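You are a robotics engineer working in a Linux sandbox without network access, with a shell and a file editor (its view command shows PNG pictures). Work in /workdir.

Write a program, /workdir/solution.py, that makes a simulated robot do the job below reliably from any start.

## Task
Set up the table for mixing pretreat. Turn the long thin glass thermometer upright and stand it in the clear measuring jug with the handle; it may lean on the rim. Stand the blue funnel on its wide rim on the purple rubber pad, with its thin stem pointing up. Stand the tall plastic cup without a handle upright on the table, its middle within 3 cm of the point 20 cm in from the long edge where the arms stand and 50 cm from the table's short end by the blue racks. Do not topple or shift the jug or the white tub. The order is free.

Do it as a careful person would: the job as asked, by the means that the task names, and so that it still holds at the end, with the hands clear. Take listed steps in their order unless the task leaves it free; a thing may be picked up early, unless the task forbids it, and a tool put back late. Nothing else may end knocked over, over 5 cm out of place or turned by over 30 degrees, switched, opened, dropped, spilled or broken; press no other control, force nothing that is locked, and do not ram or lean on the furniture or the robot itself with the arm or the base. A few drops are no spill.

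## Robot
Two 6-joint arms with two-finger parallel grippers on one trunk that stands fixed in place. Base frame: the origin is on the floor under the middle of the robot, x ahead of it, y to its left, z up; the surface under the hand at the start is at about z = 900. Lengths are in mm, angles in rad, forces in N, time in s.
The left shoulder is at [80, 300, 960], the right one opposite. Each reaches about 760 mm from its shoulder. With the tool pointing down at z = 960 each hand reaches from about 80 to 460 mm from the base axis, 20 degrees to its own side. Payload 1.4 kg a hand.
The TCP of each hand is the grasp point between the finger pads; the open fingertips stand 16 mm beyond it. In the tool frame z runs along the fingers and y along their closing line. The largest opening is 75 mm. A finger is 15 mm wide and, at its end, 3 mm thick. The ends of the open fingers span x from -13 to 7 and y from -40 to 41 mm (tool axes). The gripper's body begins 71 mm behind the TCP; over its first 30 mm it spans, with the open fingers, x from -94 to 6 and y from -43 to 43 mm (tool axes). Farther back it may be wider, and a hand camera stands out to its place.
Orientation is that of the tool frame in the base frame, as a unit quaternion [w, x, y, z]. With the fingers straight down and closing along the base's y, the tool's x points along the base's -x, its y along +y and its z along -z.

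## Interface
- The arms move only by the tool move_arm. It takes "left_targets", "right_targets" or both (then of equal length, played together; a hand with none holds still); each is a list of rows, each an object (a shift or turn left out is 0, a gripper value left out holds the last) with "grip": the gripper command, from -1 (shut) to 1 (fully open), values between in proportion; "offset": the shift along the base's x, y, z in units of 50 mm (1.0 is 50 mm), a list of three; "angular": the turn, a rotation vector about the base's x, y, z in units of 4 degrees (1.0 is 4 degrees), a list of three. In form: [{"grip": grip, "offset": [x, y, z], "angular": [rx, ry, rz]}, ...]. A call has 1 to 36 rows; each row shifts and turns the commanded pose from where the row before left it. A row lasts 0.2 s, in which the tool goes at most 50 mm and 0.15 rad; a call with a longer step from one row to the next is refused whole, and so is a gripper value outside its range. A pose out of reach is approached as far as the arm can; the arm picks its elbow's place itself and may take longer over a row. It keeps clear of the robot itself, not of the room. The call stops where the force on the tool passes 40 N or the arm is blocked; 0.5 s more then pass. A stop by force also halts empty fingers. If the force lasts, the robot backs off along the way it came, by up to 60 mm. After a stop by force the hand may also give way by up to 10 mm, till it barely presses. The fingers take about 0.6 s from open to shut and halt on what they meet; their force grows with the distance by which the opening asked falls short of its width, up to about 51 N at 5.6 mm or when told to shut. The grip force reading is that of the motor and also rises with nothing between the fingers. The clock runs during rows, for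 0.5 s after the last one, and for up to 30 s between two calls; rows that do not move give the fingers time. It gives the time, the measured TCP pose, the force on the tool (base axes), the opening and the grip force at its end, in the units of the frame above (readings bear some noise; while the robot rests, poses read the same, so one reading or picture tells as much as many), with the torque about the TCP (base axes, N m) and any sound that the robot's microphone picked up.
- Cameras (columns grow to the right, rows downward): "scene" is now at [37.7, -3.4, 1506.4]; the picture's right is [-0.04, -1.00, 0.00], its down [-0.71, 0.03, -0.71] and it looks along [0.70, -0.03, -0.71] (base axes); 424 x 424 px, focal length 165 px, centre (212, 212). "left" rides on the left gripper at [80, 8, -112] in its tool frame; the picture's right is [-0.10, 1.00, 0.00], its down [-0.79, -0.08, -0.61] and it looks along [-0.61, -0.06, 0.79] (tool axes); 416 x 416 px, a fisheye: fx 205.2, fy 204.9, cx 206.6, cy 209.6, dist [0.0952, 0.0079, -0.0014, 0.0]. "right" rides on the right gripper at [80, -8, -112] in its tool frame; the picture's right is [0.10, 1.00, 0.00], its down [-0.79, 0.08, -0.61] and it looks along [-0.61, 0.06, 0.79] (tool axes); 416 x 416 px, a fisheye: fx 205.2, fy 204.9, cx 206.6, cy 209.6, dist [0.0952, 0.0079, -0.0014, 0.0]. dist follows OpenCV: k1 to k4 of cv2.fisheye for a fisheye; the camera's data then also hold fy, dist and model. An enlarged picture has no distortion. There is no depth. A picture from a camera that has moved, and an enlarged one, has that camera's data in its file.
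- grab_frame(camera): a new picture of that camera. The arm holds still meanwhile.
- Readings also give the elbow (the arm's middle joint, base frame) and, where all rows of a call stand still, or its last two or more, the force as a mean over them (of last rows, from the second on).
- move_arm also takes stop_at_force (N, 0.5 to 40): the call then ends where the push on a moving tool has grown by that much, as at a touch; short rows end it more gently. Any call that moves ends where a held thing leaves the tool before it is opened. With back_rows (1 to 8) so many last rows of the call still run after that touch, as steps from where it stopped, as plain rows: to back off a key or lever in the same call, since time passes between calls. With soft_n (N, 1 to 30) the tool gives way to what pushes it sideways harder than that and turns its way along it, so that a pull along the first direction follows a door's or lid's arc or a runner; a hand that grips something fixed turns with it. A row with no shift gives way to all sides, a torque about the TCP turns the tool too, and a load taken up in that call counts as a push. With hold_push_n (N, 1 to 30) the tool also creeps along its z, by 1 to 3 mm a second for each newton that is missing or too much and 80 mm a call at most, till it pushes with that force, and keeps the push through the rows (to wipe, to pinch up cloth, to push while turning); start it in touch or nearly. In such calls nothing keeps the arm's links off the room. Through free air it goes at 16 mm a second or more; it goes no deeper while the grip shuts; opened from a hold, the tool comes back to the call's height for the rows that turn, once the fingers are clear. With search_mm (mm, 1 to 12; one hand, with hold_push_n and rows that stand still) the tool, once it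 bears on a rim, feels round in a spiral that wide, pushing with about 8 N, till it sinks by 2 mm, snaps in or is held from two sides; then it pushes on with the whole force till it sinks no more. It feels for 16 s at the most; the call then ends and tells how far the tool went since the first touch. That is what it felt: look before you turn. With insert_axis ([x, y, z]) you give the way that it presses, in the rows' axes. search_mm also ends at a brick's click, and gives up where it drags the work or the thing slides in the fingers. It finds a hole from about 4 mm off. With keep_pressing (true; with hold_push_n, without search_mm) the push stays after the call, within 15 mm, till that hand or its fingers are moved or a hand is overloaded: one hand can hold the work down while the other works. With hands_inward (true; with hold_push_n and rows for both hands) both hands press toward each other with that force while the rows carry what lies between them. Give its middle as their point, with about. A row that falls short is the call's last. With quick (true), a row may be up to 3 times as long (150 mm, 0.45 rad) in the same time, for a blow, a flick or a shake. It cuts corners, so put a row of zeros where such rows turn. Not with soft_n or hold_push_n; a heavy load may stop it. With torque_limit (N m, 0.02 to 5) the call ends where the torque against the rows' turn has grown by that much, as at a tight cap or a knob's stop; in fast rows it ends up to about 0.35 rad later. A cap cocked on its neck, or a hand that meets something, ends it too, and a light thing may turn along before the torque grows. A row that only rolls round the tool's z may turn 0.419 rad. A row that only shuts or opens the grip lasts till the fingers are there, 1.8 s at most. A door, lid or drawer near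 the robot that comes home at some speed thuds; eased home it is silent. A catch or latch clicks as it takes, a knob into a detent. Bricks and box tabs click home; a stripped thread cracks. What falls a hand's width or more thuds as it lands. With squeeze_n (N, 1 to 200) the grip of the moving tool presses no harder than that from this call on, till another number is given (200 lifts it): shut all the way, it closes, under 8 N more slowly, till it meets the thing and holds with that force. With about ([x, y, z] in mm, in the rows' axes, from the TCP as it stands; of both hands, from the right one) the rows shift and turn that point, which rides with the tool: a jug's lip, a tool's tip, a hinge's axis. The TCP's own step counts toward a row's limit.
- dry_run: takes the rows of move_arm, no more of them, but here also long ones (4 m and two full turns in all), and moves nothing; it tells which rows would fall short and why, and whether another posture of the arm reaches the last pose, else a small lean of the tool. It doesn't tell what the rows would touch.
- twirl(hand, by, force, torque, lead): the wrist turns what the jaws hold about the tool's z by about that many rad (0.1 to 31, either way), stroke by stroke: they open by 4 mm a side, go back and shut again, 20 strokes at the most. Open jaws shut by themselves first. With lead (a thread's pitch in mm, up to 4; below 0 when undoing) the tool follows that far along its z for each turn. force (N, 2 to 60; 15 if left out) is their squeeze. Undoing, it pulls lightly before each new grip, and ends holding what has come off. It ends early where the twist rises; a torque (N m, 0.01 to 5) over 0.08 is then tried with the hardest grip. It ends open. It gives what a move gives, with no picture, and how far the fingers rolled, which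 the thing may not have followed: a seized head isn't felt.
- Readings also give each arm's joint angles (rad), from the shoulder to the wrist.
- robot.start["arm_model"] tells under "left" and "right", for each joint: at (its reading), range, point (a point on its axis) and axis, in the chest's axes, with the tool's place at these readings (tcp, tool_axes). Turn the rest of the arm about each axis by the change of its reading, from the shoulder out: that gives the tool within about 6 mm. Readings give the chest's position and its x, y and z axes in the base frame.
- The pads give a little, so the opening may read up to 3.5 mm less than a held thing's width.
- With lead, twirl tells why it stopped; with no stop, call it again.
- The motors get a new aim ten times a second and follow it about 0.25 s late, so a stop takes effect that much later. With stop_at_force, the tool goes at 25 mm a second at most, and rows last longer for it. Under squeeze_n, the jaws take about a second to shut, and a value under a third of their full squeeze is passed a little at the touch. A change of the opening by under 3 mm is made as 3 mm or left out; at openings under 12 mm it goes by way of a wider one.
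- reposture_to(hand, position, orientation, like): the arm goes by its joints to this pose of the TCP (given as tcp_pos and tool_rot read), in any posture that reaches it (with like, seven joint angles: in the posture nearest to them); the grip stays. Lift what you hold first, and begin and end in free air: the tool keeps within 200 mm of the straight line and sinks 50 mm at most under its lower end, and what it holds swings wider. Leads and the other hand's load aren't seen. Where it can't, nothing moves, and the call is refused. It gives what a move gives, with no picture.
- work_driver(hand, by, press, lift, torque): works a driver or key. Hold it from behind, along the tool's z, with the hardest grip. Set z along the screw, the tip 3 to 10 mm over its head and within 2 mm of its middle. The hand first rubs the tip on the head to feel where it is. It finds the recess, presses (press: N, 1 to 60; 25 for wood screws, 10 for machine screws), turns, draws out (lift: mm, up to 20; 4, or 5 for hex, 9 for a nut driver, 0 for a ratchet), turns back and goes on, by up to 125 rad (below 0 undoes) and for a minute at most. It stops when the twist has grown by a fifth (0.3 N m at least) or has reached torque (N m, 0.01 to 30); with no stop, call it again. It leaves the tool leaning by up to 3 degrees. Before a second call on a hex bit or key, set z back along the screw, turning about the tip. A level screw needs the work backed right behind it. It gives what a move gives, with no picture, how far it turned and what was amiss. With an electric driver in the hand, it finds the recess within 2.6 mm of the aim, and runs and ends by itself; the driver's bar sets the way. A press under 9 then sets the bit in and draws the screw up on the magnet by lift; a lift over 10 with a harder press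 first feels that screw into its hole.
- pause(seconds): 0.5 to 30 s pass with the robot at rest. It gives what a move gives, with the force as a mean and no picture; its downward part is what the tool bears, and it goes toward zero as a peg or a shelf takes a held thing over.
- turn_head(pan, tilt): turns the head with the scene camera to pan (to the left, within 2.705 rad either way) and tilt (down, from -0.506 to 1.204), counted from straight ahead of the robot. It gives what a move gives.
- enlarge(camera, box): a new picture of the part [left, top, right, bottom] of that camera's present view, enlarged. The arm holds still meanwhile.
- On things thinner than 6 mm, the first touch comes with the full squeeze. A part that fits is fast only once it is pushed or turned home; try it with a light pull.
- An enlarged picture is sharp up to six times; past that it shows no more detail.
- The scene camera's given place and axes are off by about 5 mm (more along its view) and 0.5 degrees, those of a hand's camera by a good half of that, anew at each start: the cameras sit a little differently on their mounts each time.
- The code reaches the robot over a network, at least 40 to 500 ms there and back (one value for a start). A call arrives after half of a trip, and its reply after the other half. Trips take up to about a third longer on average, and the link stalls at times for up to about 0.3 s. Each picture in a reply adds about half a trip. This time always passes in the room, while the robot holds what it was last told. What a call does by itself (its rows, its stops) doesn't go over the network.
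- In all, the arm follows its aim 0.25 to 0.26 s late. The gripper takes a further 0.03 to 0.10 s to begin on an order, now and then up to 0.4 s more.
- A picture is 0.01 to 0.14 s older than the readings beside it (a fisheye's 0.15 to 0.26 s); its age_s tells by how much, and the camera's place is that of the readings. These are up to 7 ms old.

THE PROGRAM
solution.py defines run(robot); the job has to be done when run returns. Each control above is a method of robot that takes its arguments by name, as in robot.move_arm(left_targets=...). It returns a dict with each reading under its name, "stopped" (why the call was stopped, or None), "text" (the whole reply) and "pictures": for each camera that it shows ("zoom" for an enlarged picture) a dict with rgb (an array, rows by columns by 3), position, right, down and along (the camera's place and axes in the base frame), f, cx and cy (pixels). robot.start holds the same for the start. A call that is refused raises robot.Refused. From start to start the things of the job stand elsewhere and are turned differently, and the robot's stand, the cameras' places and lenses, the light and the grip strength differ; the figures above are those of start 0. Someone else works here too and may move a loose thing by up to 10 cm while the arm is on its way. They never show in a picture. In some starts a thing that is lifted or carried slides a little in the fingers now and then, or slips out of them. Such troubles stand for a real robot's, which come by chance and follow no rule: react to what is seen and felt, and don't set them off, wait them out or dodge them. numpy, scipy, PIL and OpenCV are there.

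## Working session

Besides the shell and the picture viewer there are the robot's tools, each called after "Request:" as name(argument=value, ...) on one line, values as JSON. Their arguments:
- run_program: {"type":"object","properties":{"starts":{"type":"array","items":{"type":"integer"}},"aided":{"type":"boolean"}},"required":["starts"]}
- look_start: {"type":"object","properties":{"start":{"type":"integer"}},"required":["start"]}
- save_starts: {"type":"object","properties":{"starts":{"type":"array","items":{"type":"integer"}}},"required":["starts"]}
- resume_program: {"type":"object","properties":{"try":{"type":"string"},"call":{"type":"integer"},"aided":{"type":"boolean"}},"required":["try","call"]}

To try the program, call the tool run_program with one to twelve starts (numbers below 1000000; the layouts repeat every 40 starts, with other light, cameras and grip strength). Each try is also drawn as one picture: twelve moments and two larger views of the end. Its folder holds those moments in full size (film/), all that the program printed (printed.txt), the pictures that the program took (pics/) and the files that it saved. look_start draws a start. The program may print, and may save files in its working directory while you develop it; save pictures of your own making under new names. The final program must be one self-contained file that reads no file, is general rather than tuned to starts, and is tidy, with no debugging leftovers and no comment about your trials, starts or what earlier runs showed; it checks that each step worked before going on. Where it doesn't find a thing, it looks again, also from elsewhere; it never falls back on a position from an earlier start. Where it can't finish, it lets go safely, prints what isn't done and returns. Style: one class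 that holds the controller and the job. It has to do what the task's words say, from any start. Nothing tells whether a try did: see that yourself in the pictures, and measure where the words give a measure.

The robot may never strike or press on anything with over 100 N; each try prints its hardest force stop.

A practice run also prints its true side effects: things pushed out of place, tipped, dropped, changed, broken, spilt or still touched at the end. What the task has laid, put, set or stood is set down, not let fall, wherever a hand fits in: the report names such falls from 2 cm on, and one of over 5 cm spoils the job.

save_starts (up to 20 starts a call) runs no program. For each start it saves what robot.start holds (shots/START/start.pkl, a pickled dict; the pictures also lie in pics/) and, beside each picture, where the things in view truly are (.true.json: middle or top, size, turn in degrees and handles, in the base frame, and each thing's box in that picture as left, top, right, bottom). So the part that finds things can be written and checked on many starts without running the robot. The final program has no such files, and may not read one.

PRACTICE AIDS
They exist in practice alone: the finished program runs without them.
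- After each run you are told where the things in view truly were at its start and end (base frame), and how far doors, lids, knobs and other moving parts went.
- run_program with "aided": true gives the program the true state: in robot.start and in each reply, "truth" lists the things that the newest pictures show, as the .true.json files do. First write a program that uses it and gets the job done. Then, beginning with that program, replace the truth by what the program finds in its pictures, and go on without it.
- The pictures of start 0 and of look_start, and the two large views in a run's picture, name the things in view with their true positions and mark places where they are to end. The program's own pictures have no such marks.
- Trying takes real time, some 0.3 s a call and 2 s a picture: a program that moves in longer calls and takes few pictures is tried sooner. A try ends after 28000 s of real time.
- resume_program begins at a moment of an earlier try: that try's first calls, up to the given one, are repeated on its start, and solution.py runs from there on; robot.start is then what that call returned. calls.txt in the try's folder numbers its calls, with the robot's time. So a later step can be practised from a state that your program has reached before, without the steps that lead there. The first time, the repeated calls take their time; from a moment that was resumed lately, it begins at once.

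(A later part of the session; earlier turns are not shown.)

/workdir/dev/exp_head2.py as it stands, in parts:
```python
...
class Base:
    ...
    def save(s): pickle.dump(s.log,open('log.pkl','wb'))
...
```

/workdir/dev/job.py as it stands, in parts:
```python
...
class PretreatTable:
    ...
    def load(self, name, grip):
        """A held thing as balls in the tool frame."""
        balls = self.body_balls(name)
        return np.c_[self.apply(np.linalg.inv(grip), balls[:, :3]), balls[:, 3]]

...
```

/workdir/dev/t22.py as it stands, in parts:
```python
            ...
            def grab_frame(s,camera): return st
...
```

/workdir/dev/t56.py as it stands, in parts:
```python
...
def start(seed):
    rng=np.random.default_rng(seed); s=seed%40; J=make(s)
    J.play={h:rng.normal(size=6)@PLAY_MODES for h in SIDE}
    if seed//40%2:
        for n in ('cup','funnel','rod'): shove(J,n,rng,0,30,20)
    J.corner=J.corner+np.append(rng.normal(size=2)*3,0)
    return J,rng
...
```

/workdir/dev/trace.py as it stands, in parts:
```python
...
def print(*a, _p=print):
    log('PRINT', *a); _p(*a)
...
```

```bash
cd /workdir && cat src/e_plan.py
```

```text
    # ------------------------------------------------------------------ grips
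    # A grip is the tool's pose in the thing's own frame; each comes with a cost that is low for a sure one.

    def facing(self, tilt):
        """The tool pointing along x and down by that many degrees, closing sideways, its camera underneath."""
        return self.turn(1, np.radians(90.0 + tilt))

    def cup_grips(self):
        """The cup is wider than the jaws open, so it is pinched by its wall, one finger inside the rim."""
        for side, tilt in itertools.product((1, -1), (15, 18, 22, 26, 32, 40, 50, 60, 70)):
            slope = np.tan(np.radians(tilt))
            depth = min(17.0, 30 * slope)
            corner = [(depth / slope - min(depth * slope, 13)) / 2, 0, -depth]
            wall = self.shift([0, side * 47.3, 140]) @ self.turn(0, -side * np.radians(5))
            pose = wall @ self.shift(corner) @ self.facing(tilt) @ self.shift([-6.5, 0, -16])
            yield pose, (17 - depth) ** 2 / 8 + abs(tilt - 45) / 60

    def funnel_grips(self):
        """The funnel is taken by its stem."""
        for tilt, short in itertools.product((0, 4, 8, 14, 22, 32, 45, 60, 75), (2, 9)):
            height = 106 + max(0, 10 - tilt)
            pose = self.shift([0, 0, height]) @ self.facing(tilt) @ self.shift([0, 0, -short])
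            yield pose, abs(tilt - 30) / 30 + (short / 4) ** 2

    def rod_grips(self):
        """The thermometer is taken from above, with the fingertips down on the table."""
        choices = (45, 90, 150, 205, 230, 255), (40, 50, 62, 75, 90, 103), (-8, 0, 8), (0, np.pi)
        for at, tilt, lean, flip in itertools.product(*choices):
            sine, cosine = np.sin(np.radians(tilt)), np.cos(np.radians(tilt))
            beyond = 16 - (ROD_RADIUS - 0.5 - 6.5 * abs(cosine)) / sine
            pose = (self.shift([at, 0, 0]) @ self.turn(0, np.radians(lean)) @ self.turn(2, flip)
                    @ self.facing(tilt) @ self.shift([0, 0, -beyond]))
            yield pose, ((tilt - 90) / 25) ** 2 + abs(lean) / 6 + ((at - 190) / 75) ** 2

    def frames_at(self, name, place):
        """The frames that a thing can be given at a place on the table; a turned thing can face any way."""
        if name == 'rod':
            return (self.shift(place[0]) @ self.turn(2, np.arctan2(place[1][1], place[1][0])))[None]
        return self.shift(place) @ self.turn(2, np.radians(np.arange(-120.0, 121.0, 5.0)))

    def frames_in_jug(self, jug):
        """The frames of the thermometer standing in the jug, leaning a little toward the nearest part of the rim."""
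        toward, spin = (a.ravel() for a in np.meshgrid(np.arange(8) * np.pi / 4, np.arange(24) * np.pi / 12))
        return (self.shift(jug + JUG_FLOOR * UP) @ self.turn(2, toward) @ self.shift([ROD_OFF_MIDDLE, 0, 0])
                @ self.turn(1, ROD_LEAN - np.pi / 2) @ self.turn(0, spin))

    def approach(self, name, hand, pose):
        """Where the open hand waits before it takes a thing at that pose, and where it goes after letting go."""
        if name == 'cup':
            return self.shift(28 * UP) @ pose @ self.shift([0, 0, -14])
        if name == 'funnel':
            return self.shift(6 * UP) @ pose @ self.shift([0, 0, -42])
        return self.drawn_back(hand, pose, 40, 10)

    def lifted(self, name, hand, pose):
        return self.drawn_back(hand, pose, CARRY_LIFT[name], 0.4 * CARRY_LIFT[name])

    def key_poses(self, name, hand, frames, grips, in_jug):
        """The tool at a thing, with the fingers withdrawn from it, and with the thing lifted."""
        at = frames @ grips
        if in_jug:
            inward = -ROD_OFF_MIDDLE * self.unit(frames[..., :3, 0] * [1, 1, 0])
            return at, at @ self.shift([0, 0, -85]), self.shift(inward + OVER_JUG * UP) @ at
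        return at, self.approach(name, hand, at), self.lifted(name, hand, at)

    def effort(self, hand, q, cylinders, opening):
        """The cost of each series of postures (q by step, series and joint); inf where the arm lacks reach or room."""
        costs, reached = np.full(q.shape[1], np.inf), ~np.isnan(q).any((0, 2))
        q = q[:, reached]
        gap = self.clearance(hand, q, cylinders, opening).min(0)
        strain = self.strain(q).max(0).sum(-1)
        twist = np.maximum(0.8 - q[0, :, 2], 0) + q[0, :, 4] ** 2 + 0.1 * q[0, :, 5] ** 2
        costs[reached] = np.where(gap > 6, (np.maximum(30 - gap, 0) / 12) ** 2 + strain + twist, np.inf)
        return costs

    def rate(self, name, hand, frames, grips, cylinders, in_jug=False):
        """For each grip, the cost of using it in the best of the frames (inf if in none), and that frame."""
        costs = np.full((len(grips), len(frames)), np.inf)
        g, f = np.nonzero(~np.isnan(self.joints_for(hand, frames @ grips[:, None])[..., 0]))
        q = np.stack([self.joints_for(hand, pose) for pose in self.key_poses(name, hand, frames[f], grips[g], in_jug)])
        costs[g, f] = self.effort(hand, q, cylinders, OPENING[name])
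        return costs.min(1), frames[costs.argmin(1)]

    # ------------------------------------------------------------------ planning
    # A transfer names a thing, a hand, a grip, the thing's frames 'from' and 'to', and its new place.
    # A place is a foot on the table; for the thermometer and the pad it is a point and a direction.

    def room_for(self, name, place, scene, *skip):
        """How much room a thing has at a place on the table."""
        balls = self.body_balls(name)
        centres = self.apply(self.frames_at(name, place)[0], balls[:, :3])
        to_edge = np.inf if 'pad' in skip else self.edge_gap(centres).min()
        return min(self.gaps(centres, balls[:, 3], self.obstacles(scene, name, *skip)), to_edge)

    def destination(self, name, scene):
        """Where a thing is to end, or None while that place is taken."""
        if name == 'rod':
            return (scene['jug'], UP) if 'jug' in scene else None
        if name == 'funnel':
            free = 'pad' in scene and self.room_for(name, scene['pad'][0], scene, 'pad') > 0
            return scene['pad'][0] if free else None
        spot = self.on_table(SPOT_IN, SPOT_ALONG)
        nearby = [spot] + list(spot + 12 * self.heading(np.arange(8) * np.pi / 4))
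        return next((place for place in nearby if self.room_for(name, place, scene) > 10), None)

    def stopovers(self, name, scene):
        """Free places where a thing can be set down for a new grip or for the other hand, the handiest first."""
        if name == 'rod':
            ways = self.heading(np.arange(12) * np.pi / 6)
            places = [(p + ROD_RADIUS * UP - 200 * way, way) for p in self.grid(60, 60) for way in ways]
            costs = [np.linalg.norm(held - self.mount('right')) + 0.5 * np.linalg.norm(held - self.mount('left'))
                     - 80 * way @ self.heading(self.bearing('right', held))
                     for held, way in ((end + 220 * way, way) for end, way in places)]
        else:
            places = self.grid(85, 45)
            costs = [sum(abs(np.linalg.norm(p - self.mount(hand)) - 520) for hand in SIDE)
                     + 0.3 * np.linalg.norm(p - scene[name]) for p in places]
        order = np.argsort(costs + 75 * np.array([self.brink(name, place) for place in places]))
        return (places[k] for k in order if self.room_for(name, places[k], scene) > 35)

    def brink(self, name, place):
        """A cost for a place so near the table's edge that the thing could go over if it slipped there."""
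        middle = place[0] + ROD_LENGTH / 2 * place[1] if name == 'rod' else place
        return max(115 - self.edge_gap(middle), 0) / 25

    @staticmethod
    def stands(name, place):
        """Whether this is the thermometer, and upright."""
        return name == 'rod' and place[1][2] > 0.5

    def site(self, name, place, scene):
        """The rating of every grip of either hand on a thing at that place."""
        in_jug = self.stands(name, place)
        frames = self.frames_in_jug(place[0]) if in_jug else self.frames_at(name, place)
        cylinders = self.obstacles(scene, name)
        return {hand: self.rate(name, hand, frames, self.grips[name], cylinders, in_jug) for hand in SIDE}

    def transfers(self, name, source, target, place):
        """The cheapest transfer of each hand between two rated sites."""
        options = []
        for hand in SIDE:
            costs = source[hand][0] + target[hand][0] + self.grip_costs[name] + self.mistrust[name, hand]
            k = costs.argmin()
            options.append({'cost': costs[k], 'name': name, 'hand': hand, 'number': k, 'grip': self.grips[name][k],
                            'from': source[hand][1][k], 'to': target[hand][1][k], 'place': place})
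        return sorted((t for t in options if np.isfinite(t['cost'])), key=lambda t: t['cost'])

    def load(self, name, grip):
        """A held thing as balls in the tool frame."""
        balls = self.body_balls(name)
        return np.c_[self.apply(np.linalg.inv(grip), balls[:, :3]), balls[:, 3]]

    def carry_path(self, transfer, scene):
        """Joint angles from the lifted thing to above its new place, or None."""
        name, hand, grip = transfer['name'], transfer['hand'], transfer['grip']
        start = self.key_poses(name, hand, transfer['from'], grip, False)[2]
        end = self.key_poses(name, hand, transfer['to'], grip, self.stands(name, transfer['place']))[2]
        cylinders, load = self.obstacles(scene, name), self.load(name, grip)
        if name == 'rod':
            return self.low_path(hand, self.joints_for(hand, start), self.joints_for(hand, end), cylinders, load)
        return self.level_path(hand, start, end, cylinders, load)

    def toll(self, transfer, scene):
        """What the ways to, with and from the thing add to a transfer's cost; inf where one of them is blocked.

        A transfer with no place is a rake, whose way is sought once the thermometer is in the hand.
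        """
        name, hand, grip = transfer['name'], transfer['hand'], transfer['grip']
        if transfer['place'] is None:
            return 0.0
        in_jug = self.stands(name, transfer['place'])
        after = {**scene, name: transfer['place']}
        for frame, things, standing in ((transfer['from'], scene, False), (transfer['to'], after, in_jug)):
            waiting = self.joints_for(hand, self.key_poses(name, hand, frame, grip, standing)[1])
            if self.free_path(hand, self.home(hand), waiting, self.obstacles(things), OPENING[name]) is None:
                return np.inf
        path = self.carry_path(transfer, scene)
        if path is None:
            return np.inf
        rise = 0.0 if in_jug else np.ptp(self.tool_pose(hand, path)[:, 2, 3])
        return rise / 40 + (name == 'cup') * (rise / 25) ** 2

    def route(self, name, scene, target, place):
        """The cost of bringing a thing to a rated site, directly or by way of a stopover, and the first transfer."""
        source, best = self.site(name, scene[name], scene), (np.inf, None)
        for direct in self.transfers(name, source, target, place):
            if direct['cost'] < best[0]:
                best = min(best, (direct['cost'] + self.toll(direct, scene), direct), key=lambda route: route[0])
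        ends_reached = all(any(np.isfinite(site[hand][0]).any() for hand in SIDE) for site in (source, target))
        if best[0] < STOPOVER_COST + 3 or not ends_reached:
            return best
        routes = []
        for stop in itertools.islice(self.stopovers(name, scene), 60):
            middle, repeats = self.site(name, stop, scene), sum(np.allclose(stop, used) for used in self.laid[name])
            extra = STOPOVER_COST + self.brink(name, stop) + 4 * repeats
            legs = zip(self.transfers(name, source, middle, stop), self.transfers(name, middle, target, place)[:1])
            routes += [(first['cost'] + second['cost'] + extra, first, second) for first, second in legs]
            if len(routes) > 8:
                break
        for cost, first, second in sorted(routes, key=lambda route: route[0])[:4]:
            if cost < best[0]:
                cost += self.toll(first, scene)
            if cost < best[0]:
                cost += self.toll(second, {**scene, name: first['place']})
            if cost < best[0]:
                best = cost, first
        return best

    def best_order(self, names, scene, known):
        """The cost of the best order in which to place these things (100 for each left out), and its first transfer."""
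        if names not in known:
            options = [(100.0 * len(names), None)]
            for name in names:
                place = self.destination(name, scene)
                if place is None:
                    continue
                cost, first = self.route(name, scene, self.site(name, place, scene), place)
                if np.isfinite(cost):
                    rest = tuple(n for n in names if n != name)
                    after = self.best_order(rest, {**scene, name: place}, known)[0]
                    options.append((cost + after + 0.5 * len(rest) * (name == 'rod'), first))
            known[names] = min(options, key=lambda option: option[0])
        return known[names]

    def next_transfer(self, names):
        """The transfer to make now, or None.

        Where things are in the way, it makes do with less room round the jug, or sets one aside, even a placed one.
        """
        options = [self.best_order(names, self.scene, {})]
        if options[0][0] >= 100 and self.handle is None and 'jug' in self.scene:
            self.handle = self.find_handle(self.view_round(self.scene['jug'], 150, 145), self.scene['jug'])
            return self.next_transfer(names)
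        for name in (*names, *(name for name in ('cup', 'funnel') if self.is_done(name))):
            if min(cost for cost, _ in options) < 100:
                break
            source = self.site(name, self.scene[name], self.scene)
            places = list(itertools.islice(self.stopovers(name, self.scene), 120))
            asides = (t for place in places[::8]
                      for t in self.transfers(name, source, self.site(name, place, self.scene), place)[:1])
            unplaced = names if name in names else (*names, name)
            for first in itertools.islice((t for t in asides if np.isfinite(self.toll(t, self.scene))), 5):
                after = self.best_order(unplaced, {**self.scene, name: first['place']}, {})[0]
                options.append((first['cost'] + STOPOVER_COST + after, first))
                if after < 100:
                    break
        return min(options, key=lambda option: option[0])[1]

    def sweep_poses(self, name, hand, side, slant, overlap):
        """Poses of shut fingers that come beside a thing and push it sideways and nearer; and where it ends."""
        (radius, height), foot, stroke = SWEPT_AT[name], self.scene[name], 2.0 * overlap - 14
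        drawn = overlap - 0.8 * stroke
        track = np.array([(-60, -16), (overlap, -10), (overlap, 1), (drawn, stroke), (drawn - 60, stroke - 20)])
        frame = self.shift(foot) @ self.turn(2, self.bearing(hand, foot) + side * slant)
        tips = self.shift(np.c_[track[:, 0], side * (track[:, 1] - radius), np.full(len(track), height)])
        poses = frame @ tips @ self.facing(5) @ self.turn(2, side * np.pi / 2) @ self.shift([-7, 0, -16])
        return poses, self.apply(frame, stroke * np.array([[-0.33, side, 0]]))[0]

    def best_sweep(self, name, hand, sides):
        """The sweep that brings a thing the most nearer and leaves it room, with a calm arm if possible; or None."""
        cylinders, foot, options = self.obstacles(self.scene, name), self.scene[name], []
        for side, slant, overlap in itertools.product(sides, np.radians(np.arange(-9, 20, 3)), range(14, 46, 2)):
            poses, place = self.sweep_poses(name, hand, side, slant, overlap)
            q = self.joints_for(hand, poses)
            if not np.isnan(q).any() and self.clearance(hand, q, cylinders, 0).min() > 8:
                room = min(self.room_for(name, p, self.scene) for p in (place, (foot + place) / 2))
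                gain = np.linalg.norm(foot - self.mount(hand)) - np.linalg.norm(place - self.mount(hand))
                if room > 10 and gain > 2:
                    worth = gain * min(room + 20, 70) / (1 + self.brink(name, place))
                    worth *= 1.0 if (q - self.play[hand])[:, 2].min() > CALM_ELBOW else 0.5
                    options.append({'worth': worth, 'name': name, 'hand': hand, 'side': side, 'poses': poses})
        return max(options, key=lambda sweep: sweep['worth'], default=None)

    def next_sweep(self, names):
        """A sweep for one of these things that stands too far off for a sure grip, or None."""
        for name in names:
            distance, hand = self.remoteness(self.scene[name])
            sweep = self.best_sweep(name, hand, (1, -1)) if FAR[name] < distance < self.sweep_limit[name] else None
            if sweep is not None:
                return sweep
        return None

    def rakes(self, name, hand):
        """Ways for the level thermometer to slide in slanted behind a thing, draw it nearer and back off.

        Gives the thermometer's frames on the way, a cost that falls with the gain, and where the thing ends.
        """
        (radius, height), foot = SWEPT_AT[name], self.scene[name]
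        scene = {other: place for other, place in self.scene.items() if other != 'rod'}
        balls, cylinders = self.body_balls('rod'), self.obstacles(scene, name, 'rod')
        ends = [self.turn(2, np.pi), self.shift([-ROD_LENGTH, 0, 0])]
        for side, slant, stroke in itertools.product((1, -1), np.radians((25, 35, 45, 55)), (50, 90, 130)):
            frame, drawn = self.shift(foot) @ self.turn(2, self.bearing(hand, foot) + side * slant), 0.27 * stroke
            tips = np.array([(-70, -35), (45, -35), (45, -5), (45 - drawn, stroke - 5), (25 - drawn, stroke - 40)])
            track = frame @ self.shift(np.c_[tips[:, 0], side * (tips[:, 1] - radius), np.full(len(tips), height)])
            passed = np.array([(-drawn, stroke, 0), (0, stroke, 0), (-drawn / 2, stroke / 2, 0)])
            places = self.apply(frame, passed * [1, side, 1])
            room = min(self.room_for(name, place, scene, 'rod') for place in places)
            if room > 12 and self.gaps(self.apply(track @ ends[0], balls[:, :3]), balls[:, 3], cylinders).min() > 25:
                cost = (max(self.remoteness(places[0])[0] - FAR[name], -20) / 12 + max(40 - room, 0) / 10
                        + 2 * self.brink(name, places[0]))
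                for end, spin in itertools.product(ends, np.radians((-90, -75, -60, 60, 75, 90))):
                    yield track @ end @ self.turn(0, spin), cost, places[0]

    def rate_rakes(self, name, hand, grips):
        """For each grip on the thermometer, the cost of the best rake (inf if there is none), and that rake."""
        rakes, costs = list(self.rakes(name, hand)), [np.full(len(grips), np.inf)]
        cylinders = self.obstacles(self.scene, 'rod')
        for track, cost, _ in rakes:
            costs.append(cost + self.effort(hand, self.joints_for(hand, track[:, None] @ grips), cylinders, 10))
        return np.min(costs, 0), [[None, *rakes][k] for k in np.argmin(costs, 0)]

    def next_rake(self, names):
        """A transfer in which the thermometer rakes one of these things nearer, or is laid ready for that; or None."""
        for name in names:
            target = {hand: self.rate_rakes(name, hand, self.grips['rod']) for hand in SIDE}
            first = self.route('rod', self.scene, target, None)[1]
            if first is not None and first['place'] is None:
                return {**first, 'raked': name, 'place': self.scene['rod'], 'to': first['from']}
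            if first is not None:
                return first
        return None
```

```bash
cd /workdir && sed -n 70,200p src/a_head.py; cat src/f_move.py
```

```text
FAR = {'cup': 700.0, 'funnel': 752.0}
FINGER_REACH = 772.0
CALM_ELBOW = 0.53               # with a straighter elbow the arm may begin to swing
SWEPT_AT = {'cup': (41.0, 66.0), 'funnel': (7.5, 90.0)}     # radius and height, low enough for it not to tip
STOPOVER_COST = 6.0
MAX_TRANSFERS, MAX_SWEEPS = 12, 16                          # of one thing

THINGS = ('pad', 'rod', 'funnel', 'cup', 'jug', 'tub')
TASKS = {'cup': 'the cup does not stand on its spot', 'funnel': 'the funnel does not stand on the pad',
         'rod': 'the thermometer does not stand in the jug'}


class PretreatTable:
    """Looks at the table, plans one transfer, makes it, and looks again till all three things stand right."""

    class Trouble(Exception):
        """A step didn't work out."""

    def __init__(self, robot):
        self.robot = robot
        self.mishaps = self.Trouble, robot.Refused, ValueError      # the last from a fit that breaks down
        self.reading = robot.start
        self.aim = {hand: self.read_pose(hand) for hand in SIDE}    # the commanded poses
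        self.play = {hand: np.zeros(6) for hand in SIDE}            # true joint angles less their readings
        self.head_error = np.zeros(6)
        self.head_tilt = self.lens = self.corner = self.inward = None
        self.handle = None                                          # the ways that the jug's handle may point
        self.scene, self.last_seen = {}, {}                         # the things' places, now and at earlier looks
        self.laid = {name: [] for name in TASKS}                    # the places that each thing was brought to
        self.sweep_limit = dict.fromkeys(FAR, FINGER_REACH)         # how far off the fingers still get beside a thing
        self.grips, self.grip_costs = {}, {}
        for name, grips in (('cup', self.cup_grips()), ('funnel', self.funnel_grips()), ('rod', self.rod_grips())):
            self.grips[name], self.grip_costs[name] = (np.array(column) for column in zip(*grips))
        self.mistrust = {(name, hand): np.zeros(len(grips)) for name, grips in self.grips.items() for hand in SIDE}

    # ------------------------------------------------------------------ moving

    def read_pose(self, hand):
        w, x, y, z = self.reading[hand + '_tool_rot']
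        pose = self.shift(self.reading[hand + '_tcp_pos'])
        pose[:3, :3] = Rotation.from_quat([x, y, z, w]).as_matrix()
        return pose

    def read_joints(self, hand):
        a, mirror = self.reading[hand + '_joint angles'], -SIDE[hand]
        return np.array([mirror * a[0], a[1], a[3], a[4], mirror * (a[5] - np.pi / 2), mirror * a[6]])

    def true_joints(self, hand):
        return self.read_joints(hand) + self.play[hand]

    def true_pose(self, hand):
        return self.tool_pose(hand, self.true_joints(hand))

    @staticmethod
    def steps(poses):
        """The shifts and the turns (rotation vectors) from each pose to the next."""
        turns = Rotation.from_matrix(poses[1:, :3, :3] @ np.swapaxes(poses[:-1, :3, :3], 1, 2))
        return np.diff(poses[:, :3, 3], axis=0), turns.as_rotvec()

    def between(self, a, b, share):
        """The pose that lies this share of the way from a to b."""
        (offset,), (twist,) = self.steps(np.array([a, b]))
        pose = self.shift(a[:3, 3] + share * offset)
        pose[:3, :3] = Rotation.from_rotvec(share * twist).as_matrix() @ a[:3, :3]
        return pose

    def send(self, hand, rows, **options):
        self.reading = self.robot.move_arm(**{hand + '_targets': rows}, **options)
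        if self.reading['stopped'] or 'out of reach' in self.reading['text']:
            self.aim[hand] = self.read_pose(hand)
            raise self.Trouble(f"the {hand} arm stopped: {self.reading['stopped'] or 'out of reach'}")

    def command(self, hand, poses, pace):
        """Leads the commanded pose through these poses, with a soft start and end, at that share of the top speed."""
        poses = np.array([self.aim[hand], *poses])
        offsets, twists = self.steps(poses)
        lengths = np.maximum(np.linalg.norm(offsets, axis=1) / 50, np.linalg.norm(twists, axis=1) / 0.15) + 1e-9
        marks = np.append(0, lengths.cumsum())
        count = int(1.35 * marks[-1] / pace) + 1
        times = np.linspace(0, 1, count + 1)
        progress = times - 0.33 * np.sin(2 * np.pi * times) / (2 * np.pi)
        at = np.interp(marks[-1] * progress, marks, np.arange(len(poses)))
        legs = np.minimum(at.astype(int), len(poses) - 2)
        stops = np.array([self.between(poses[k], poses[k + 1], t - k) for k, t in zip(legs, at)])
        rows = [{'offset': (offset / 50).tolist(), 'angular': (np.degrees(twist) / 4).tolist()}
                for offset, twist in zip(*self.steps(stops))]
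        self.aim[hand] = poses[-1]
        for first in range(0, count, 36):
            self.send(hand, rows[first:first + 36])

    def follow(self, hand, path, pace):
        """Moves along a path of true joint angles, leading the joints by a part of what friction holds them back."""
        if path is None:
            raise self.Trouble(f'no clear way for the {hand} arm')
        lead, aims = np.zeros(6), []
        for before, q in zip(path, path[1:]):
            lead = np.clip(lead + q - before, -0.6 * JOINT_FRICTION, 0.6 * JOINT_FRICTION)
            aims.append(np.clip(q - self.play[hand] + lead, JOINT_LOW - 0.02, JOINT_HIGH + 0.02))
        self.command(hand, self.tool_pose(hand, np.array(aims)), pace)

    def reachable(self, hand, pose):
        return not np.isnan(self.joints_for(hand, pose)[0])

    def attainable(self, hand, pose):
        """The pose or, where it lies just beyond the arm, one close by that the arm gets to."""
        for back in (0, 3, -3, 6, -6, 10, -10, 15, -15):
            if self.reachable(hand, self.drawn_back(hand, pose, 0, back)):
                return self.drawn_back(hand, pose, 0, back)
        raise self.Trouble(f'a pose is beyond the {hand} arm')

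    def slide(self, hand, pose, pace=0.25):
        """Moves the tool straight to a true pose nearby."""
        start, pose = self.true_pose(hand), self.attainable(hand, pose)
        path = self.joints_for(hand, np.array([self.between(start, pose, share) for share in np.linspace(0.1, 1, 10)]))
        self.follow(hand, np.vstack([self.true_joints(hand), path[~np.isnan(path[:, 0])]]), pace)

    def settle(self, hand, pose, tolerance=2.0, tries=4):
        """Moves to a true pose nearby, and nudges each joint that friction leaves short of it."""
        pose = self.attainable(hand, pose)
        self.slide(hand, pose)
        wanted = self.joints_for(hand, pose)
        for _ in range(tries):
            if np.linalg.norm((self.true_pose(hand) - pose)[:3, 3]) < tolerance:
                break
            short = wanted - self.true_joints(hand)
            short -= FLEX * short[2] * np.clip(2.5 - 2.5 * wanted[2], 0, 1)
            aim = np.nan_to_num(self.joints_for(hand, self.aim[hand]) - self.read_joints(hand))
            way = np.sign(short) * (np.abs(short) > 0.0012)
            lead = np.where(way != 0, short + way * np.maximum(aim * way, 0.6 * JOINT_FRICTION), aim)
            aims = np.clip(self.read_joints(hand) + lead, JOINT_LOW - 0.02, JOINT_HIGH + 0.02)
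            self.command(hand, [self.tool_pose(hand, aims)], 0.25)

    def open_to(self, hand, opening):
        self.send(hand, [{'grip': 2 * opening / MAX_OPENING - 1}, {}], squeeze_n=200)

    def shut(self, hand, force):
        self.send(hand, [{'grip': -1}] + [{}] * 6, squeeze_n=force)

    def width(self, hand):
        return self.reading[hand + '_width']

    def fix_aim(self, hand):
        """Commands the pose that the hand is at outright, so that the commanded pose is known again."""
        pose = self.tool_pose(hand, self.read_joints(hand))
        x, y, z, w = Rotation.from_matrix(pose[:3, :3]).as_quat()
        self.reading = self.robot.reposture_to(hand=hand, position=pose[:3, 3].tolist(), orientation=[w, x, y, z])
        self.aim[hand] = pose

    def empty_path(self, hand, end):
        """Joint angles that take the empty hand from where it is to that posture, or None."""
        return self.free_path(hand, self.true_joints(hand), end, self.obstacles(self.scene), self.width(hand))

    def go_home(self, hand):
        """Takes the empty hand up and out of the way."""
        path = self.empty_path(hand, self.home(hand))
        if path is None:
            q = self.true_joints(hand)
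            back = self.joints_for(hand, self.drawn_back(hand, self.true_pose(hand), 50, 50))
            path = self.through([q, q if np.isnan(back[0]) else back, np.append(q[0], HOME[1:]), self.home(hand)], 0.04)
        self.follow(hand, path, 0.9)
        self.fix_aim(hand)

    def wake(self):
        """Folds both arms back from the table and swings them out of the scene camera's view."""
        for hand in SIDE:
            self.open_to(hand, 20)
            pose = self.read_pose(hand)
            if pose[2, 3] < 1000:
                self.command(hand, [self.drawn_back(hand, pose, 10, 45)], 0.6)
            start = self.read_joints(hand)
            shapes = [np.array([start[0], *shape, 0, 0]) for shape in (*FOLDED, HOME[1:4])]
            self.follow(hand, self.through([start, *shapes, self.home(hand)], 0.04), 0.9)
            self.fix_aim(hand)
```

```bash
cd /workdir && sed -n 125,152p runs/054_start5022/calls.txt | tr '\n' ';'; python3 - <<'E'
from PIL import Image
import json
d='runs/054_start5022/pics/'
names=['165_zoom','169_left','171_left','180_left','200_zoom','201_zoom']
ims=[Image.open(d+n+'.png').convert('RGB').resize((480,480)) for n in names]
W=Image.new('RGB',(1440,960))
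for k,i in enumerate(ims): W.paste(i,(480*(k%3),480*(k//3)))
W.save('dev/v5022.png')
for n in names[1:4]:
    j=json.load(open(d+n+'.json')); print(n,{k:j[k] for k in j if k in('position','along','time','clock')})
E
```

```text
125 275.7 s move_arm;126 277.8 s move_arm;127 280.0 s move_arm;128 281.1 s move_arm;129 282.5 s move_arm;130 284.4 s move_arm;131 292.0 s move_arm;132 293.0 s reposture_to;133 293.3 s enlarge;134 293.7 s enlarge;135 294.0 s enlarge;136 300.0 s move_arm;137 305.6 s move_arm;138 305.9 s grab_frame;139 308.6 s move_arm;140 308.9 s grab_frame;141 311.0 s move_arm;142 311.9 s move_arm;143 313.1 s move_arm;144 316.4 s move_arm;145 318.0 s move_arm;146 319.4 s move_arm;147 320.6 s move_arm;148 320.8 s grab_frame;149 324.7 s move_arm;150 328.3 s move_arm;151 329.2 s move_arm;152 331.0 s move_arm;169_left {'position': [531.1, 190.6, 1072.3], 'along': [0.9857, 0.079, 0.1488]}
171_left {'position': [568.0, 183.3, 1044.9], 'along': [0.9828, 0.0744, 0.169]}
180_left {'position': [567.8, 185.0, 1037.2], 'along': [0.9854, 0.0731, 0.1535]}
```

View /workdir/dev/v5022.png

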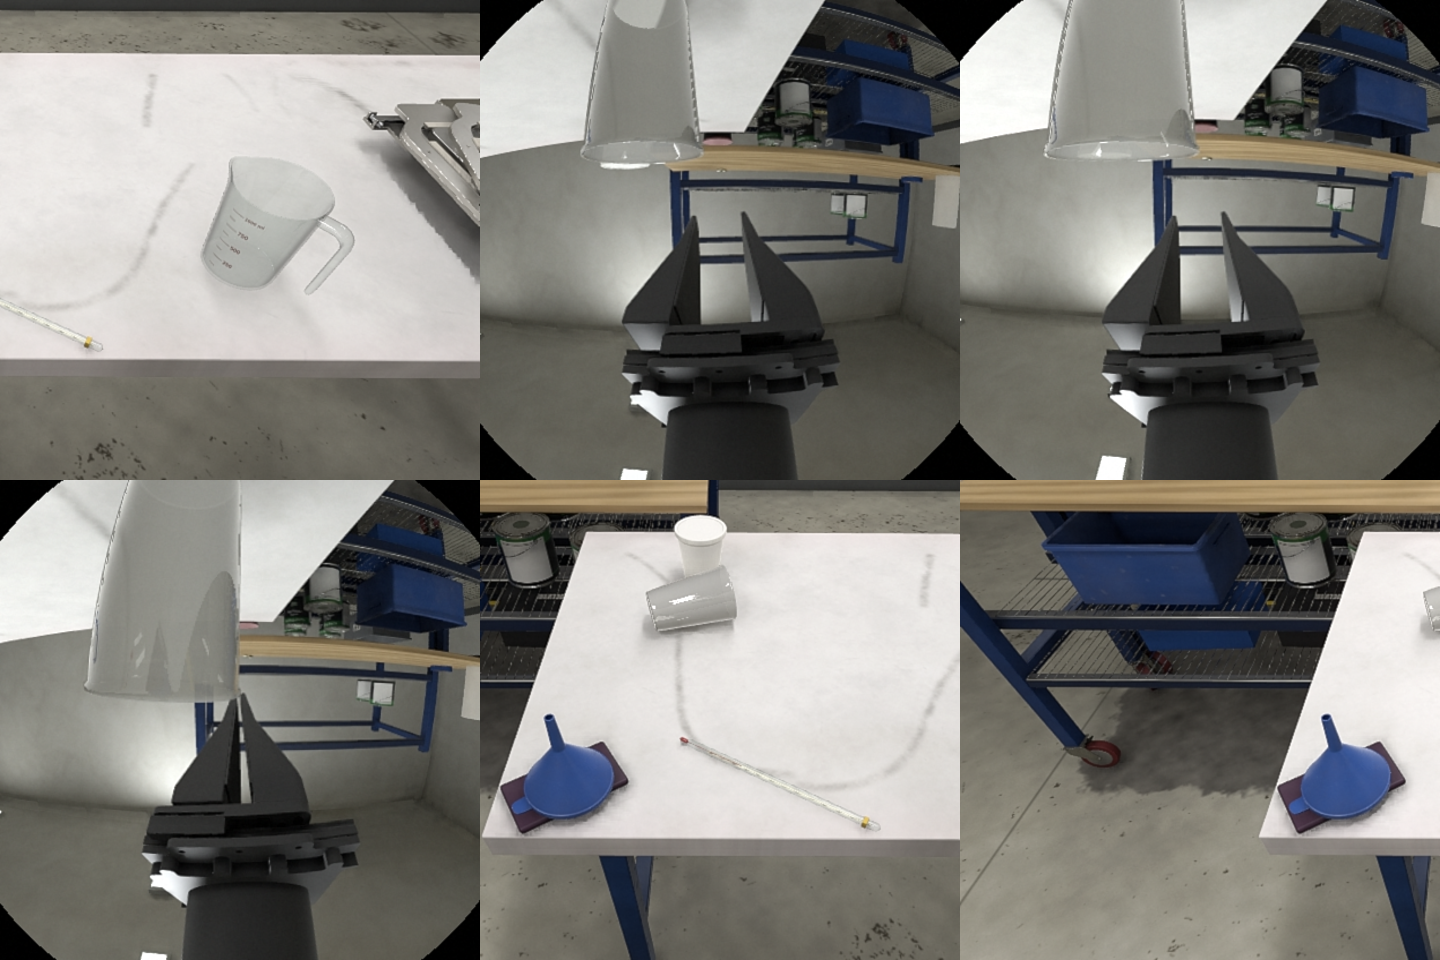

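```bash
cd /workdir && cat src/g_look.py
```

```text
    # ------------------------------------------------------------------ looking

    def enlarged(self, middle, size):
        """A square of the scene camera's picture, enlarged."""
        width = self.lens['hidden'].shape[0]
        size = int(np.clip(size, 72, width))
        left, top = (int(np.clip(m - size / 2, 0, width - size)) for m in middle)
        reply = self.robot.enlarge(camera='scene', box=[left, top, left + size, top + size])
        return self.as_view(reply['pictures']['zoom'])

    def close_up(self, points):
        """The scene camera's view of these points."""
        pixels = self.project(self.displaced(self.lens, self.head_error), points)
        view = self.enlarged((pixels.min(0) + pixels.max(0)) / 2, np.ptp(pixels, axis=0).max() + 16)
        return self.displaced(view, self.head_error)

    def view_round(self, foot, radius, height):
        """The scene camera's view of an upright cylinder."""
        ring = foot + radius * self.heading(np.arange(8) * np.pi / 4)
        return self.close_up(np.vstack([ring, ring + height * UP]))

    def overview(self, rows):
        """The scene camera's view of the whole work area, put together from that many rows of enlargements."""
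        focal, centre = self.lens['focal'][0], self.lens['centre']
        size, span = 0.87 * focal / rows ** 0.8, min(2.4 * focal, 2 * centre[0])
        columns = sorted(np.linspace(-1, 1, int(span / size + 1.15)) * (span - size) / 2, key=abs)
        return self.stitch([self.enlarged(centre + [u, v], size)
                            for v in np.linspace(-1, 1, rows) * (0.87 * focal - size) / 2 for u in columns])

    def hand_view(self, hand):
        """The hand camera's view, placed by the readings, with the gripper marked as hidden."""
        view = self.as_view(self.robot.grab_frame(camera=hand)['pictures'][hand])
        half = self.width(hand) / 2
        tip = [(7, 0, 16), (-6, 0, 16), (7, 3, 16), (7, 0, -8), (7, 6, -8), (-20, 0, -8), (-20, 6, -8)]
        root = tip[3:] + [(7, 2, -70), (7, 25, -45), (7, 25, -75), (-94, 2, -62), (-94, 25, -62)]
        parts = [(np.array(part) + [0, half, 0]) * [1, side, 1] for part in (tip, root) for side in (1, -1)]
        body = np.array([(x, y, z) for x, z in ((8, -58), (-20, -160), (40, -160)) for y in np.linspace(-62, 62, 5)])
        return self.masked(view, *(self.apply(self.read_pose(hand), part) for part in (*parts, body)))

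    def strayed(self, hand, modes):
        """The play of the joints, changed by so much in each of its modes."""
        return self.play[hand] + modes @ PLAY_MODES

    def as_read(self, hand, modes):
        """What takes true points to where the readings would put them, if the play is changed that way."""
        q = self.read_joints(hand)
        return self.tool_pose(hand, q) @ np.linalg.inv(self.tool_pose(hand, q + self.strayed(hand, modes)))

    def moved(self, pose, points, tangents):
        return self.apply(pose, points), tangents @ np.swapaxes(pose[..., :3, :3], -1, -2)

    def best_fit(self, view, outlines, guesses, model, spread, prior, width=4.0):
        """Fits a model from the few guesses whose outlines the picture supports best, seeking edges that far."""
        def oddness(x):
            return 0.004 * np.sum(((x - prior) / spread) ** 2, -1)

        merits, fits = self.support(view, *outlines, 0.9 + width / 4.5) - oddness(guesses), []
        for _ in range(int(width) - 1):
            start = guesses[merits.argmax()]
            merits[np.abs((guesses - start) / spread).max(1) < 0.6] = -1
            fits.append(self.fit_edges(model, start, spread, [*np.arange(width, 1.5, -1), 1.5, 1.2, 1.2], prior))
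        return max(fits, key=lambda fit: fit[1][0] + 0.1 * sum(fit[1][1:]) - oddness(fit[0]))

    @staticmethod
    def strewn(prior, spread, count):
        """Parameter sets that are strewn round the prior."""
        return prior + spread * np.random.default_rng(0).normal(size=(count, len(prior)))

    def sight_upright(self, hand, name, doubt):
        """From the hand camera's view of the cup or funnel: the play of the joints and its foot, or None."""
        view, foot = self.hand_view(hand), self.scene[name]
        edges = [(points[::2], tangents[::2]) for points, tangents in self.table_edges(self.corner, self.inward)[1:]]

        def outline(x):
            eye = self.apply(np.linalg.inv(self.as_read(hand, x[:6])), view['eye'][None])[0]
            return self.outline(name, foot, eye - np.append(x[6:], 0), 3)

        def parts(x, held):
            back = self.as_read(hand, x[..., :6])
            thing = self.moved(back @ self.shift(x[..., 6:] @ np.eye(2, 3)), *outline(held))
            return [thing] + [self.moved(back, *edge) for edge in edges]

        prior, spread = np.zeros(8), np.append([doubt] * 6, [5 * doubt + 1.5] * 2)
        guesses = self.strewn(prior, spread, int(5000 * doubt))
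        outlines = [np.concatenate(column, 1) for column in zip(*parts(guesses, prior))]
        x, merits = self.best_fit(view, outlines, guesses, lambda x, held: [(view, *part) for part in parts(x, held)],
                                  spread, prior, 3 + 5 * doubt)
        return (self.strayed(hand, x[:6]), foot + np.append(x[6:], 0)) if merits[0] > SIGHT_MERIT[name] else None

    def sight_rod(self, hand, doubt):
        """From the hand camera's view of the thermometer: the play of the joints and its place, or None."""
        view, (end, way) = self.hand_view(hand), self.scene['rod']
        axis, tangents = (np.vstack([part, part]) for part in self.segment(end + 25 * way, end + 270 * way, 5))
        across = np.outer(np.repeat([1, -1], len(axis) // 2), self.unit(np.cross(way, view['eye'] - end)))

        def placed(x):
            return self.as_read(hand, x[..., :6]) @ self.shift(x[..., 6:8] @ np.eye(2, 3))

        def marks(x):
            return self.apply(placed(x), end + np.outer([BULB_AT, COLLAR_AT], way))

        def shaft(u):
            x = by_marks + u @ leeway
            return self.moved(placed(x), axis + (SHAFT_RADIUS + x[..., 8, None, None]) * across, tangents)

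        by_marks, leeway, seen = self.fit_marks(view, marks, np.append([doubt] * 6, [4, 4, 0.7]), 30)
        prior, spread = np.zeros(9), np.ones(9)
        guesses = self.strewn(prior, spread, 4000)
        u, (merit,) = self.best_fit(view, shaft(guesses), guesses, lambda u, _: [(view, *shaft(u))], spread, prior)
        shaft_shows = merit > SIGHT_MERIT['rod']
        x = by_marks + u @ leeway * shaft_shows
        return (self.strayed(hand, x[:6]), (end + np.append(x[6:8], 0), way)) if seen or shaft_shows else None

    def sight_held(self, hand, name, grip):
        """The grip in which the hand camera sees the cup or funnel, or None if it doesn't see it in the hand."""
        view, tool = self.hand_view(hand), self.read_pose(hand)

        def frame(x):
            swing = self.shift(x[..., :3]) @ self.turn(1, x[..., 3]) @ self.turn(0, x[..., 4])
            return tool @ np.linalg.inv(grip) @ self.shift(grip[:3, 3]) @ swing @ self.shift(-grip[:3, 3])

        def outline(x):
            return self.outline(name, np.zeros(3), self.apply(np.linalg.inv(frame(x)), view['eye'][None])[0], 3)

        def model(x, held):
            return [(view, *self.moved(frame(x), *outline(held)))]

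        fits = []
        for swing in (0.03, 0.3):
            guesses = np.array(list(itertools.product((-8, -4, 0, 4, 8), (-3, 0, 3), np.arange(-24, 7, 3),
                                                      swing * np.linspace(-2.5, 2.5, 11), (-0.06, 0, 0.06))), float)
            fits.append(self.best_fit(view, self.moved(frame(guesses), *outline(np.zeros(5))), guesses, model,
                                      np.array([5, 3, 8, swing, 0.05]), np.zeros(5)))
            if fits[0][1][0] > 0.7:
                break
        x, merits = fits[-1] if fits[-1][1][0] > fits[0][1][0] + 0.15 else fits[0]
        seen = np.linalg.inv(frame(x)) @ tool
        tip = self.apply(seen, np.array([[6.5, 0, 16.0]]))[0]
        return seen if merits[0] > SIGHT_MERIT[name] and tip[2] < PROFILE[name][-1][1] + 4 else None

    def without_arm(self, view, hand):
        """The scene camera's view with a hand and its forearm marked as hidden."""
        corners = np.array(list(itertools.product((-0.85, 0.85), repeat=3)))
        elbow, forearm, _, tool = self.links(hand, self.true_joints(hand))
        centres = self.apply(tool, HAND_BALLS[:, :3])
        balls = [centre + radius * corners for centre, radius in zip(centres, HAND_BALLS[:, 3])]
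        return self.masked(view, np.vstack([link[:3, 3] + ARM_RADIUS * corners for link in (elbow, forearm)]), *balls)

    def sight_again(self, name, hand):
        """Makes sure with the scene camera where the jug, the cup or the funnel stands; how far from where it was.

        Where glare swallows the thing, the last survey holds.
        """
        before = self.scene[name]
        view = self.without_arm(self.view_round(before, 150, 145), hand)
        foot, merit = self.fit_upright(view, name, before)
        if name == 'funnel' and merit < 0.5:
            foot = self.find_funnel(view, self.scene.get('pad'))
        elif name != 'funnel' and self.rank_places(view, name, foot[None])[0] < 0.45:
            foot = self.find_vessel(view, name, [], before)
        if foot is not None:
            self.scene[name] = foot
        elif np.median(view['rgb']) < GLARE:
            raise self.Trouble(f'the {name} is not where it was')
        return np.linalg.norm(self.scene[name] - before)

    def sight_held_rod(self, hand, grip, in_jug):
        """The grip in which the scene camera sees the held thermometer, and how many of its two marks show."""
        tool = self.true_pose(hand)

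        def frame(x):
            swing = self.shift(x[:3]) @ self.turn(1, x[3]) @ self.turn(2, x[4])
            return tool @ np.linalg.inv(grip) @ self.shift([grip[0, 3], 0, 0]) @ swing @ self.shift([-grip[0, 3], 0, 0])

        def marks(x):
            return self.apply(frame(x), np.outer([BULB_AT, COLLAR_AT], [1, 0, 0]))

        margins = 45 * np.vstack([np.eye(3), -np.eye(3)])
        view = self.close_up(np.vstack([marks(np.zeros(5)) + margin for margin in margins]))
        if in_jug:
            x, _, seen = self.fit_marks(view, marks, np.array([1.5, 7, 7, 0.02, 0.02]), 22, 'pale red')
        else:
            x, _, seen = self.fit_marks(view, marks, np.array([7, 5, 5, 0.1, 0.1]), 55)
        return np.linalg.inv(frame(x)) @ tool, len(seen)

    def aim_head(self, pan):
        self.reading = self.robot.turn_head(pan=float(pan), tilt=self.head_tilt)
        self.lens = self.as_view(self.robot.grab_frame(camera='scene')['pictures']['scene'])

    def face_table(self):
        """Aims the head at the table and finds its edges."""
        for tilt, rows in ((0.81, 1), (0.81, 2), (0.73, 2), (0.89, 2)):
            self.head_tilt = tilt
            self.aim_head(0)
            if self.find_table(self.overview(rows)):
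                return
        raise self.Trouble('the table does not show')

    def view_from(self, hand, bearing):
        """The hand camera's view from high over the near edge, or None if there is no room for the hand there.

        The table's edges in that view tell the play of the joints.
        """
        lookout = np.array([bearing, *LOOKOUT, 0, 0])
        path = self.empty_path(hand, lookout)
        if path is None or self.clearance(hand, lookout, self.obstacles(self.scene), self.width(hand)) < 15:
            return None
        self.follow(hand, path, 0.9)
        view, edges = self.hand_view(hand), self.table_edges(self.corner, self.inward)

        def parts(x):
            return [self.moved(self.as_read(hand, x), *edge) for edge in edges]

        prior, spread = np.zeros(6), np.ones(6)
        guesses = self.strewn(prior, spread, 6000)
        outlines = [np.concatenate(column, 1) for column in zip(*parts(guesses))]
        x, merits = self.best_fit(view, outlines, guesses, lambda x, _: [(view, *part) for part in parts(x)],
                                  spread, prior, 6)
        if min(merits[0], merits[2]) > 0.4:
            self.play[hand] = self.strayed(hand, x)
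        (eye,), axes = self.moved(np.linalg.inv(self.as_read(hand, prior)), view['eye'][None], view['axes'])
        return dict(view, eye=eye, axes=axes)

    def gauge(self, hand):
        """The play of an arm's joints."""
        self.view_from(hand, -0.15 * SIDE[hand])
        self.go_home(hand)
        return self.play[hand]

    def take_stock(self, view):
        """Adds to the scene what it lacks and the view shows."""
        for name in THINGS:
            feet = {other: foot for other, foot in self.scene.items() if other in PROFILE}
            if name in self.scene:
                continue
            if name == 'pad':
                place = self.find_pad(view)
            elif name == 'rod':
                place = self.find_lying_rod(view)
            elif name == 'funnel':
                place = self.find_funnel(view, self.scene.get('pad'))
            else:
                place = self.find_vessel(self.without(view, feet), name, feet.values())
            if place is not None:
                self.scene[name] = place

    def look_in_jug(self, view=None):
        """Adds the thermometer to a scene that lacks it, if it stands in the jug."""
        if 'jug' in self.scene and 'rod' not in self.scene:
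            view = view or self.view_round(self.scene['jug'], 120, ROD_LENGTH)
            place = self.find_standing_rod(view, self.scene['jug'])
            if place is not None:
                self.scene['rod'] = self.scene['jug'], place[1]

    def look_over(self, rows):
        """Adds to the scene what the scene camera shows; pad, jug and tub may stay hidden once they were seen."""
        if len(self.scene) < len(THINGS):
            self.take_stock(self.displaced(self.overview(rows), self.head_error))
            for name in self.last_seen.keys() - TASKS.keys():
                self.scene.setdefault(name, self.last_seen[name])
            self.look_in_jug()
            if 'jug' in self.scene and 'rod' not in self.scene:
                self.aim_head(0.6 * np.arctan2(self.scene['jug'][1], self.scene['jug'][0]))
                self.look_in_jug()
                self.aim_head(0)

    def survey(self):
        """Looks at the whole table; for what doesn't show, more closely, then with the hands' cameras, then again."""
        self.last_seen.update(self.scene)
        self.scene = {}
        self.look_over(1)
        self.look_over(2)
        for hand in SIDE:
            if len(self.scene) < len(THINGS):
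                for bearing in (0.1, -0.4, -0.9):
                    if view := self.view_from(hand, SIDE[hand] * bearing):
                        self.take_stock(view)
                        self.look_in_jug(view)
                self.go_home(hand)
        self.look_over(2)

    def is_done(self, name):
        place = self.scene.get(name)
        if place is None:
            return False
        if name == 'cup':
            return np.linalg.norm(place - self.on_table(SPOT_IN, SPOT_ALONG)) < 21
        if name == 'funnel':
            return 'pad' in self.scene and self.pad_gap(self.scene['pad'], place) < -24
        return self.stands(name, place)
```

```bash
cd /workdir && cat > solution.py <<'E'
def run(robot):
    print(robot.start['text'][:1500])
    robot.enlarge(camera='scene', box=[60, 80, 260, 280])
    robot.grab_frame(camera='left')
    robot.pause(seconds=2)
    robot.enlarge(camera='scene', box=[60, 80, 260, 280])
    robot.grab_frame(camera='left')
E
```

```text
(no output)
```

Request:
resume_program(try="054_start5022", call=149)

```text
start 5022: the program ran to its end; ended at 329 s after 5 calls; force stops 0; side effects: plastic cup tipped; picture: runs/055_start5022/film.png
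truly, at the start (base frame, mm): lab thermometer middle [477.0, -67.0, 905.0], turned -118.0 degrees; measuring jug middle [547.0, -429.0, 972.0], turned -144.0 degrees; funnel middle [802.0, -131.0, 962.0], turned 79.0 degrees; rubber pad middle [477.0, 209.0, 906.0], turned -57.0 degrees; plastic cup middle [827.0, 170.0, 970.0], turned 42.0 degrees; white table far end top [780.0, -220.0, 900.0], turned 0.0 degrees; white ink tub middle [977.0, 41.0, 954.0], turned 60.0 degrees
truly, at the end (base frame, mm): lab thermometer middle [486.0, -68.0, 905.0], turned -120.0 degrees; measuring jug middle [547.0, -429.0, 972.0], turned -144.0 degrees; funnel middle [470.0, 209.0, 974.0], turned 125.0 degrees; rubber pad middle [477.0, 209.0, 906.0], turned -57.0 degrees; plastic cup middle [845.0, 57.0, 941.0], turned -163.0 degrees; white table far end top [780.0, -220.0, 900.0], turned 0.0 degrees; white ink tub middle [977.0, 41.0, 954.0], turned 60.0 degrees; lid middle [977.0, 41.0, 1006.0], turned 60.0 degrees
clock: 324.7
left_tcp_pos: [646.0, 65.9, 1056.3]
left_tool_rot: [0.506, 0.055, 0.856, -0.088]
left_contact_force: [-0.6, -0.2, -0.3]
left_torque: [0.01, -0.01, 0.02]
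left_width: 0.0
left_gripper_force: 40.2
left_joint angles: [0.407, 0.717, 0.0, 0.894, 0.457, 1.719, 0.188]
left_elbow: [238.1, 224.1, 1159.0]
right_tcp_pos: [166.4, -583.3, 1294.3]
right_tool_rot: [0.478, 0.459, 0.669, -0.337]
right_contact_force: [1.1, 0.2, -1.3]
right_torque: [-0.03, 0.01, -0.01]
right_width: 50.5
right_gripper_force: 0.0
right_joint angles: [-1.204, -0.319, 0.0, 1.206, 1.007, 1.581, -0.009]
right_elbow: [36.9, -241.0, 1210.9]
left joints allow a turn about the tool's z of: [2.269, -1.745]
chest position: [0.2, -0.1, 960.0]
chest axes: [[1.0, 0.0, 0.0], [0.0, 1.0, 0.0], [0.0, 0.0, 1.0]]
head pan, tilt: [-0.002, 0.808]
stopped in row 7 (left hand): the held thing left the tool; the commanded pose is now the measured one
```

```bash
cd /workdir && cp clean_053.py solution.py; ls -t runs | head -3
```

```text
055_start5022
054_start5024
054_start5022
```

```bash
cd /workdir && ls runs/055_start5022/pics/*.png; python3 - <<'E'
from PIL import Image
import glob
fs=sorted(glob.glob('runs/055_start5022/pics/*.png'))[-4:]
print(fs)
W=Image.new('RGB',(1100,1100))
for k,f in enumerate(fs): W.paste(Image.open(f).convert('RGB').resize((550,550)),(550*(k%2),550*(k//2)))
W.save('dev/v5022b.png')
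E
```

```text
runs/055_start5022/pics/183_zoom.png
runs/055_start5022/pics/184_left.png
runs/055_start5022/pics/186_zoom.png
runs/055_start5022/pics/187_left.png
['runs/055_start5022/pics/183_zoom.png', 'runs/055_start5022/pics/184_left.png', 'runs/055_start5022/pics/186_zoom.png', 'runs/055_start5022/pics/187_left.png']
```

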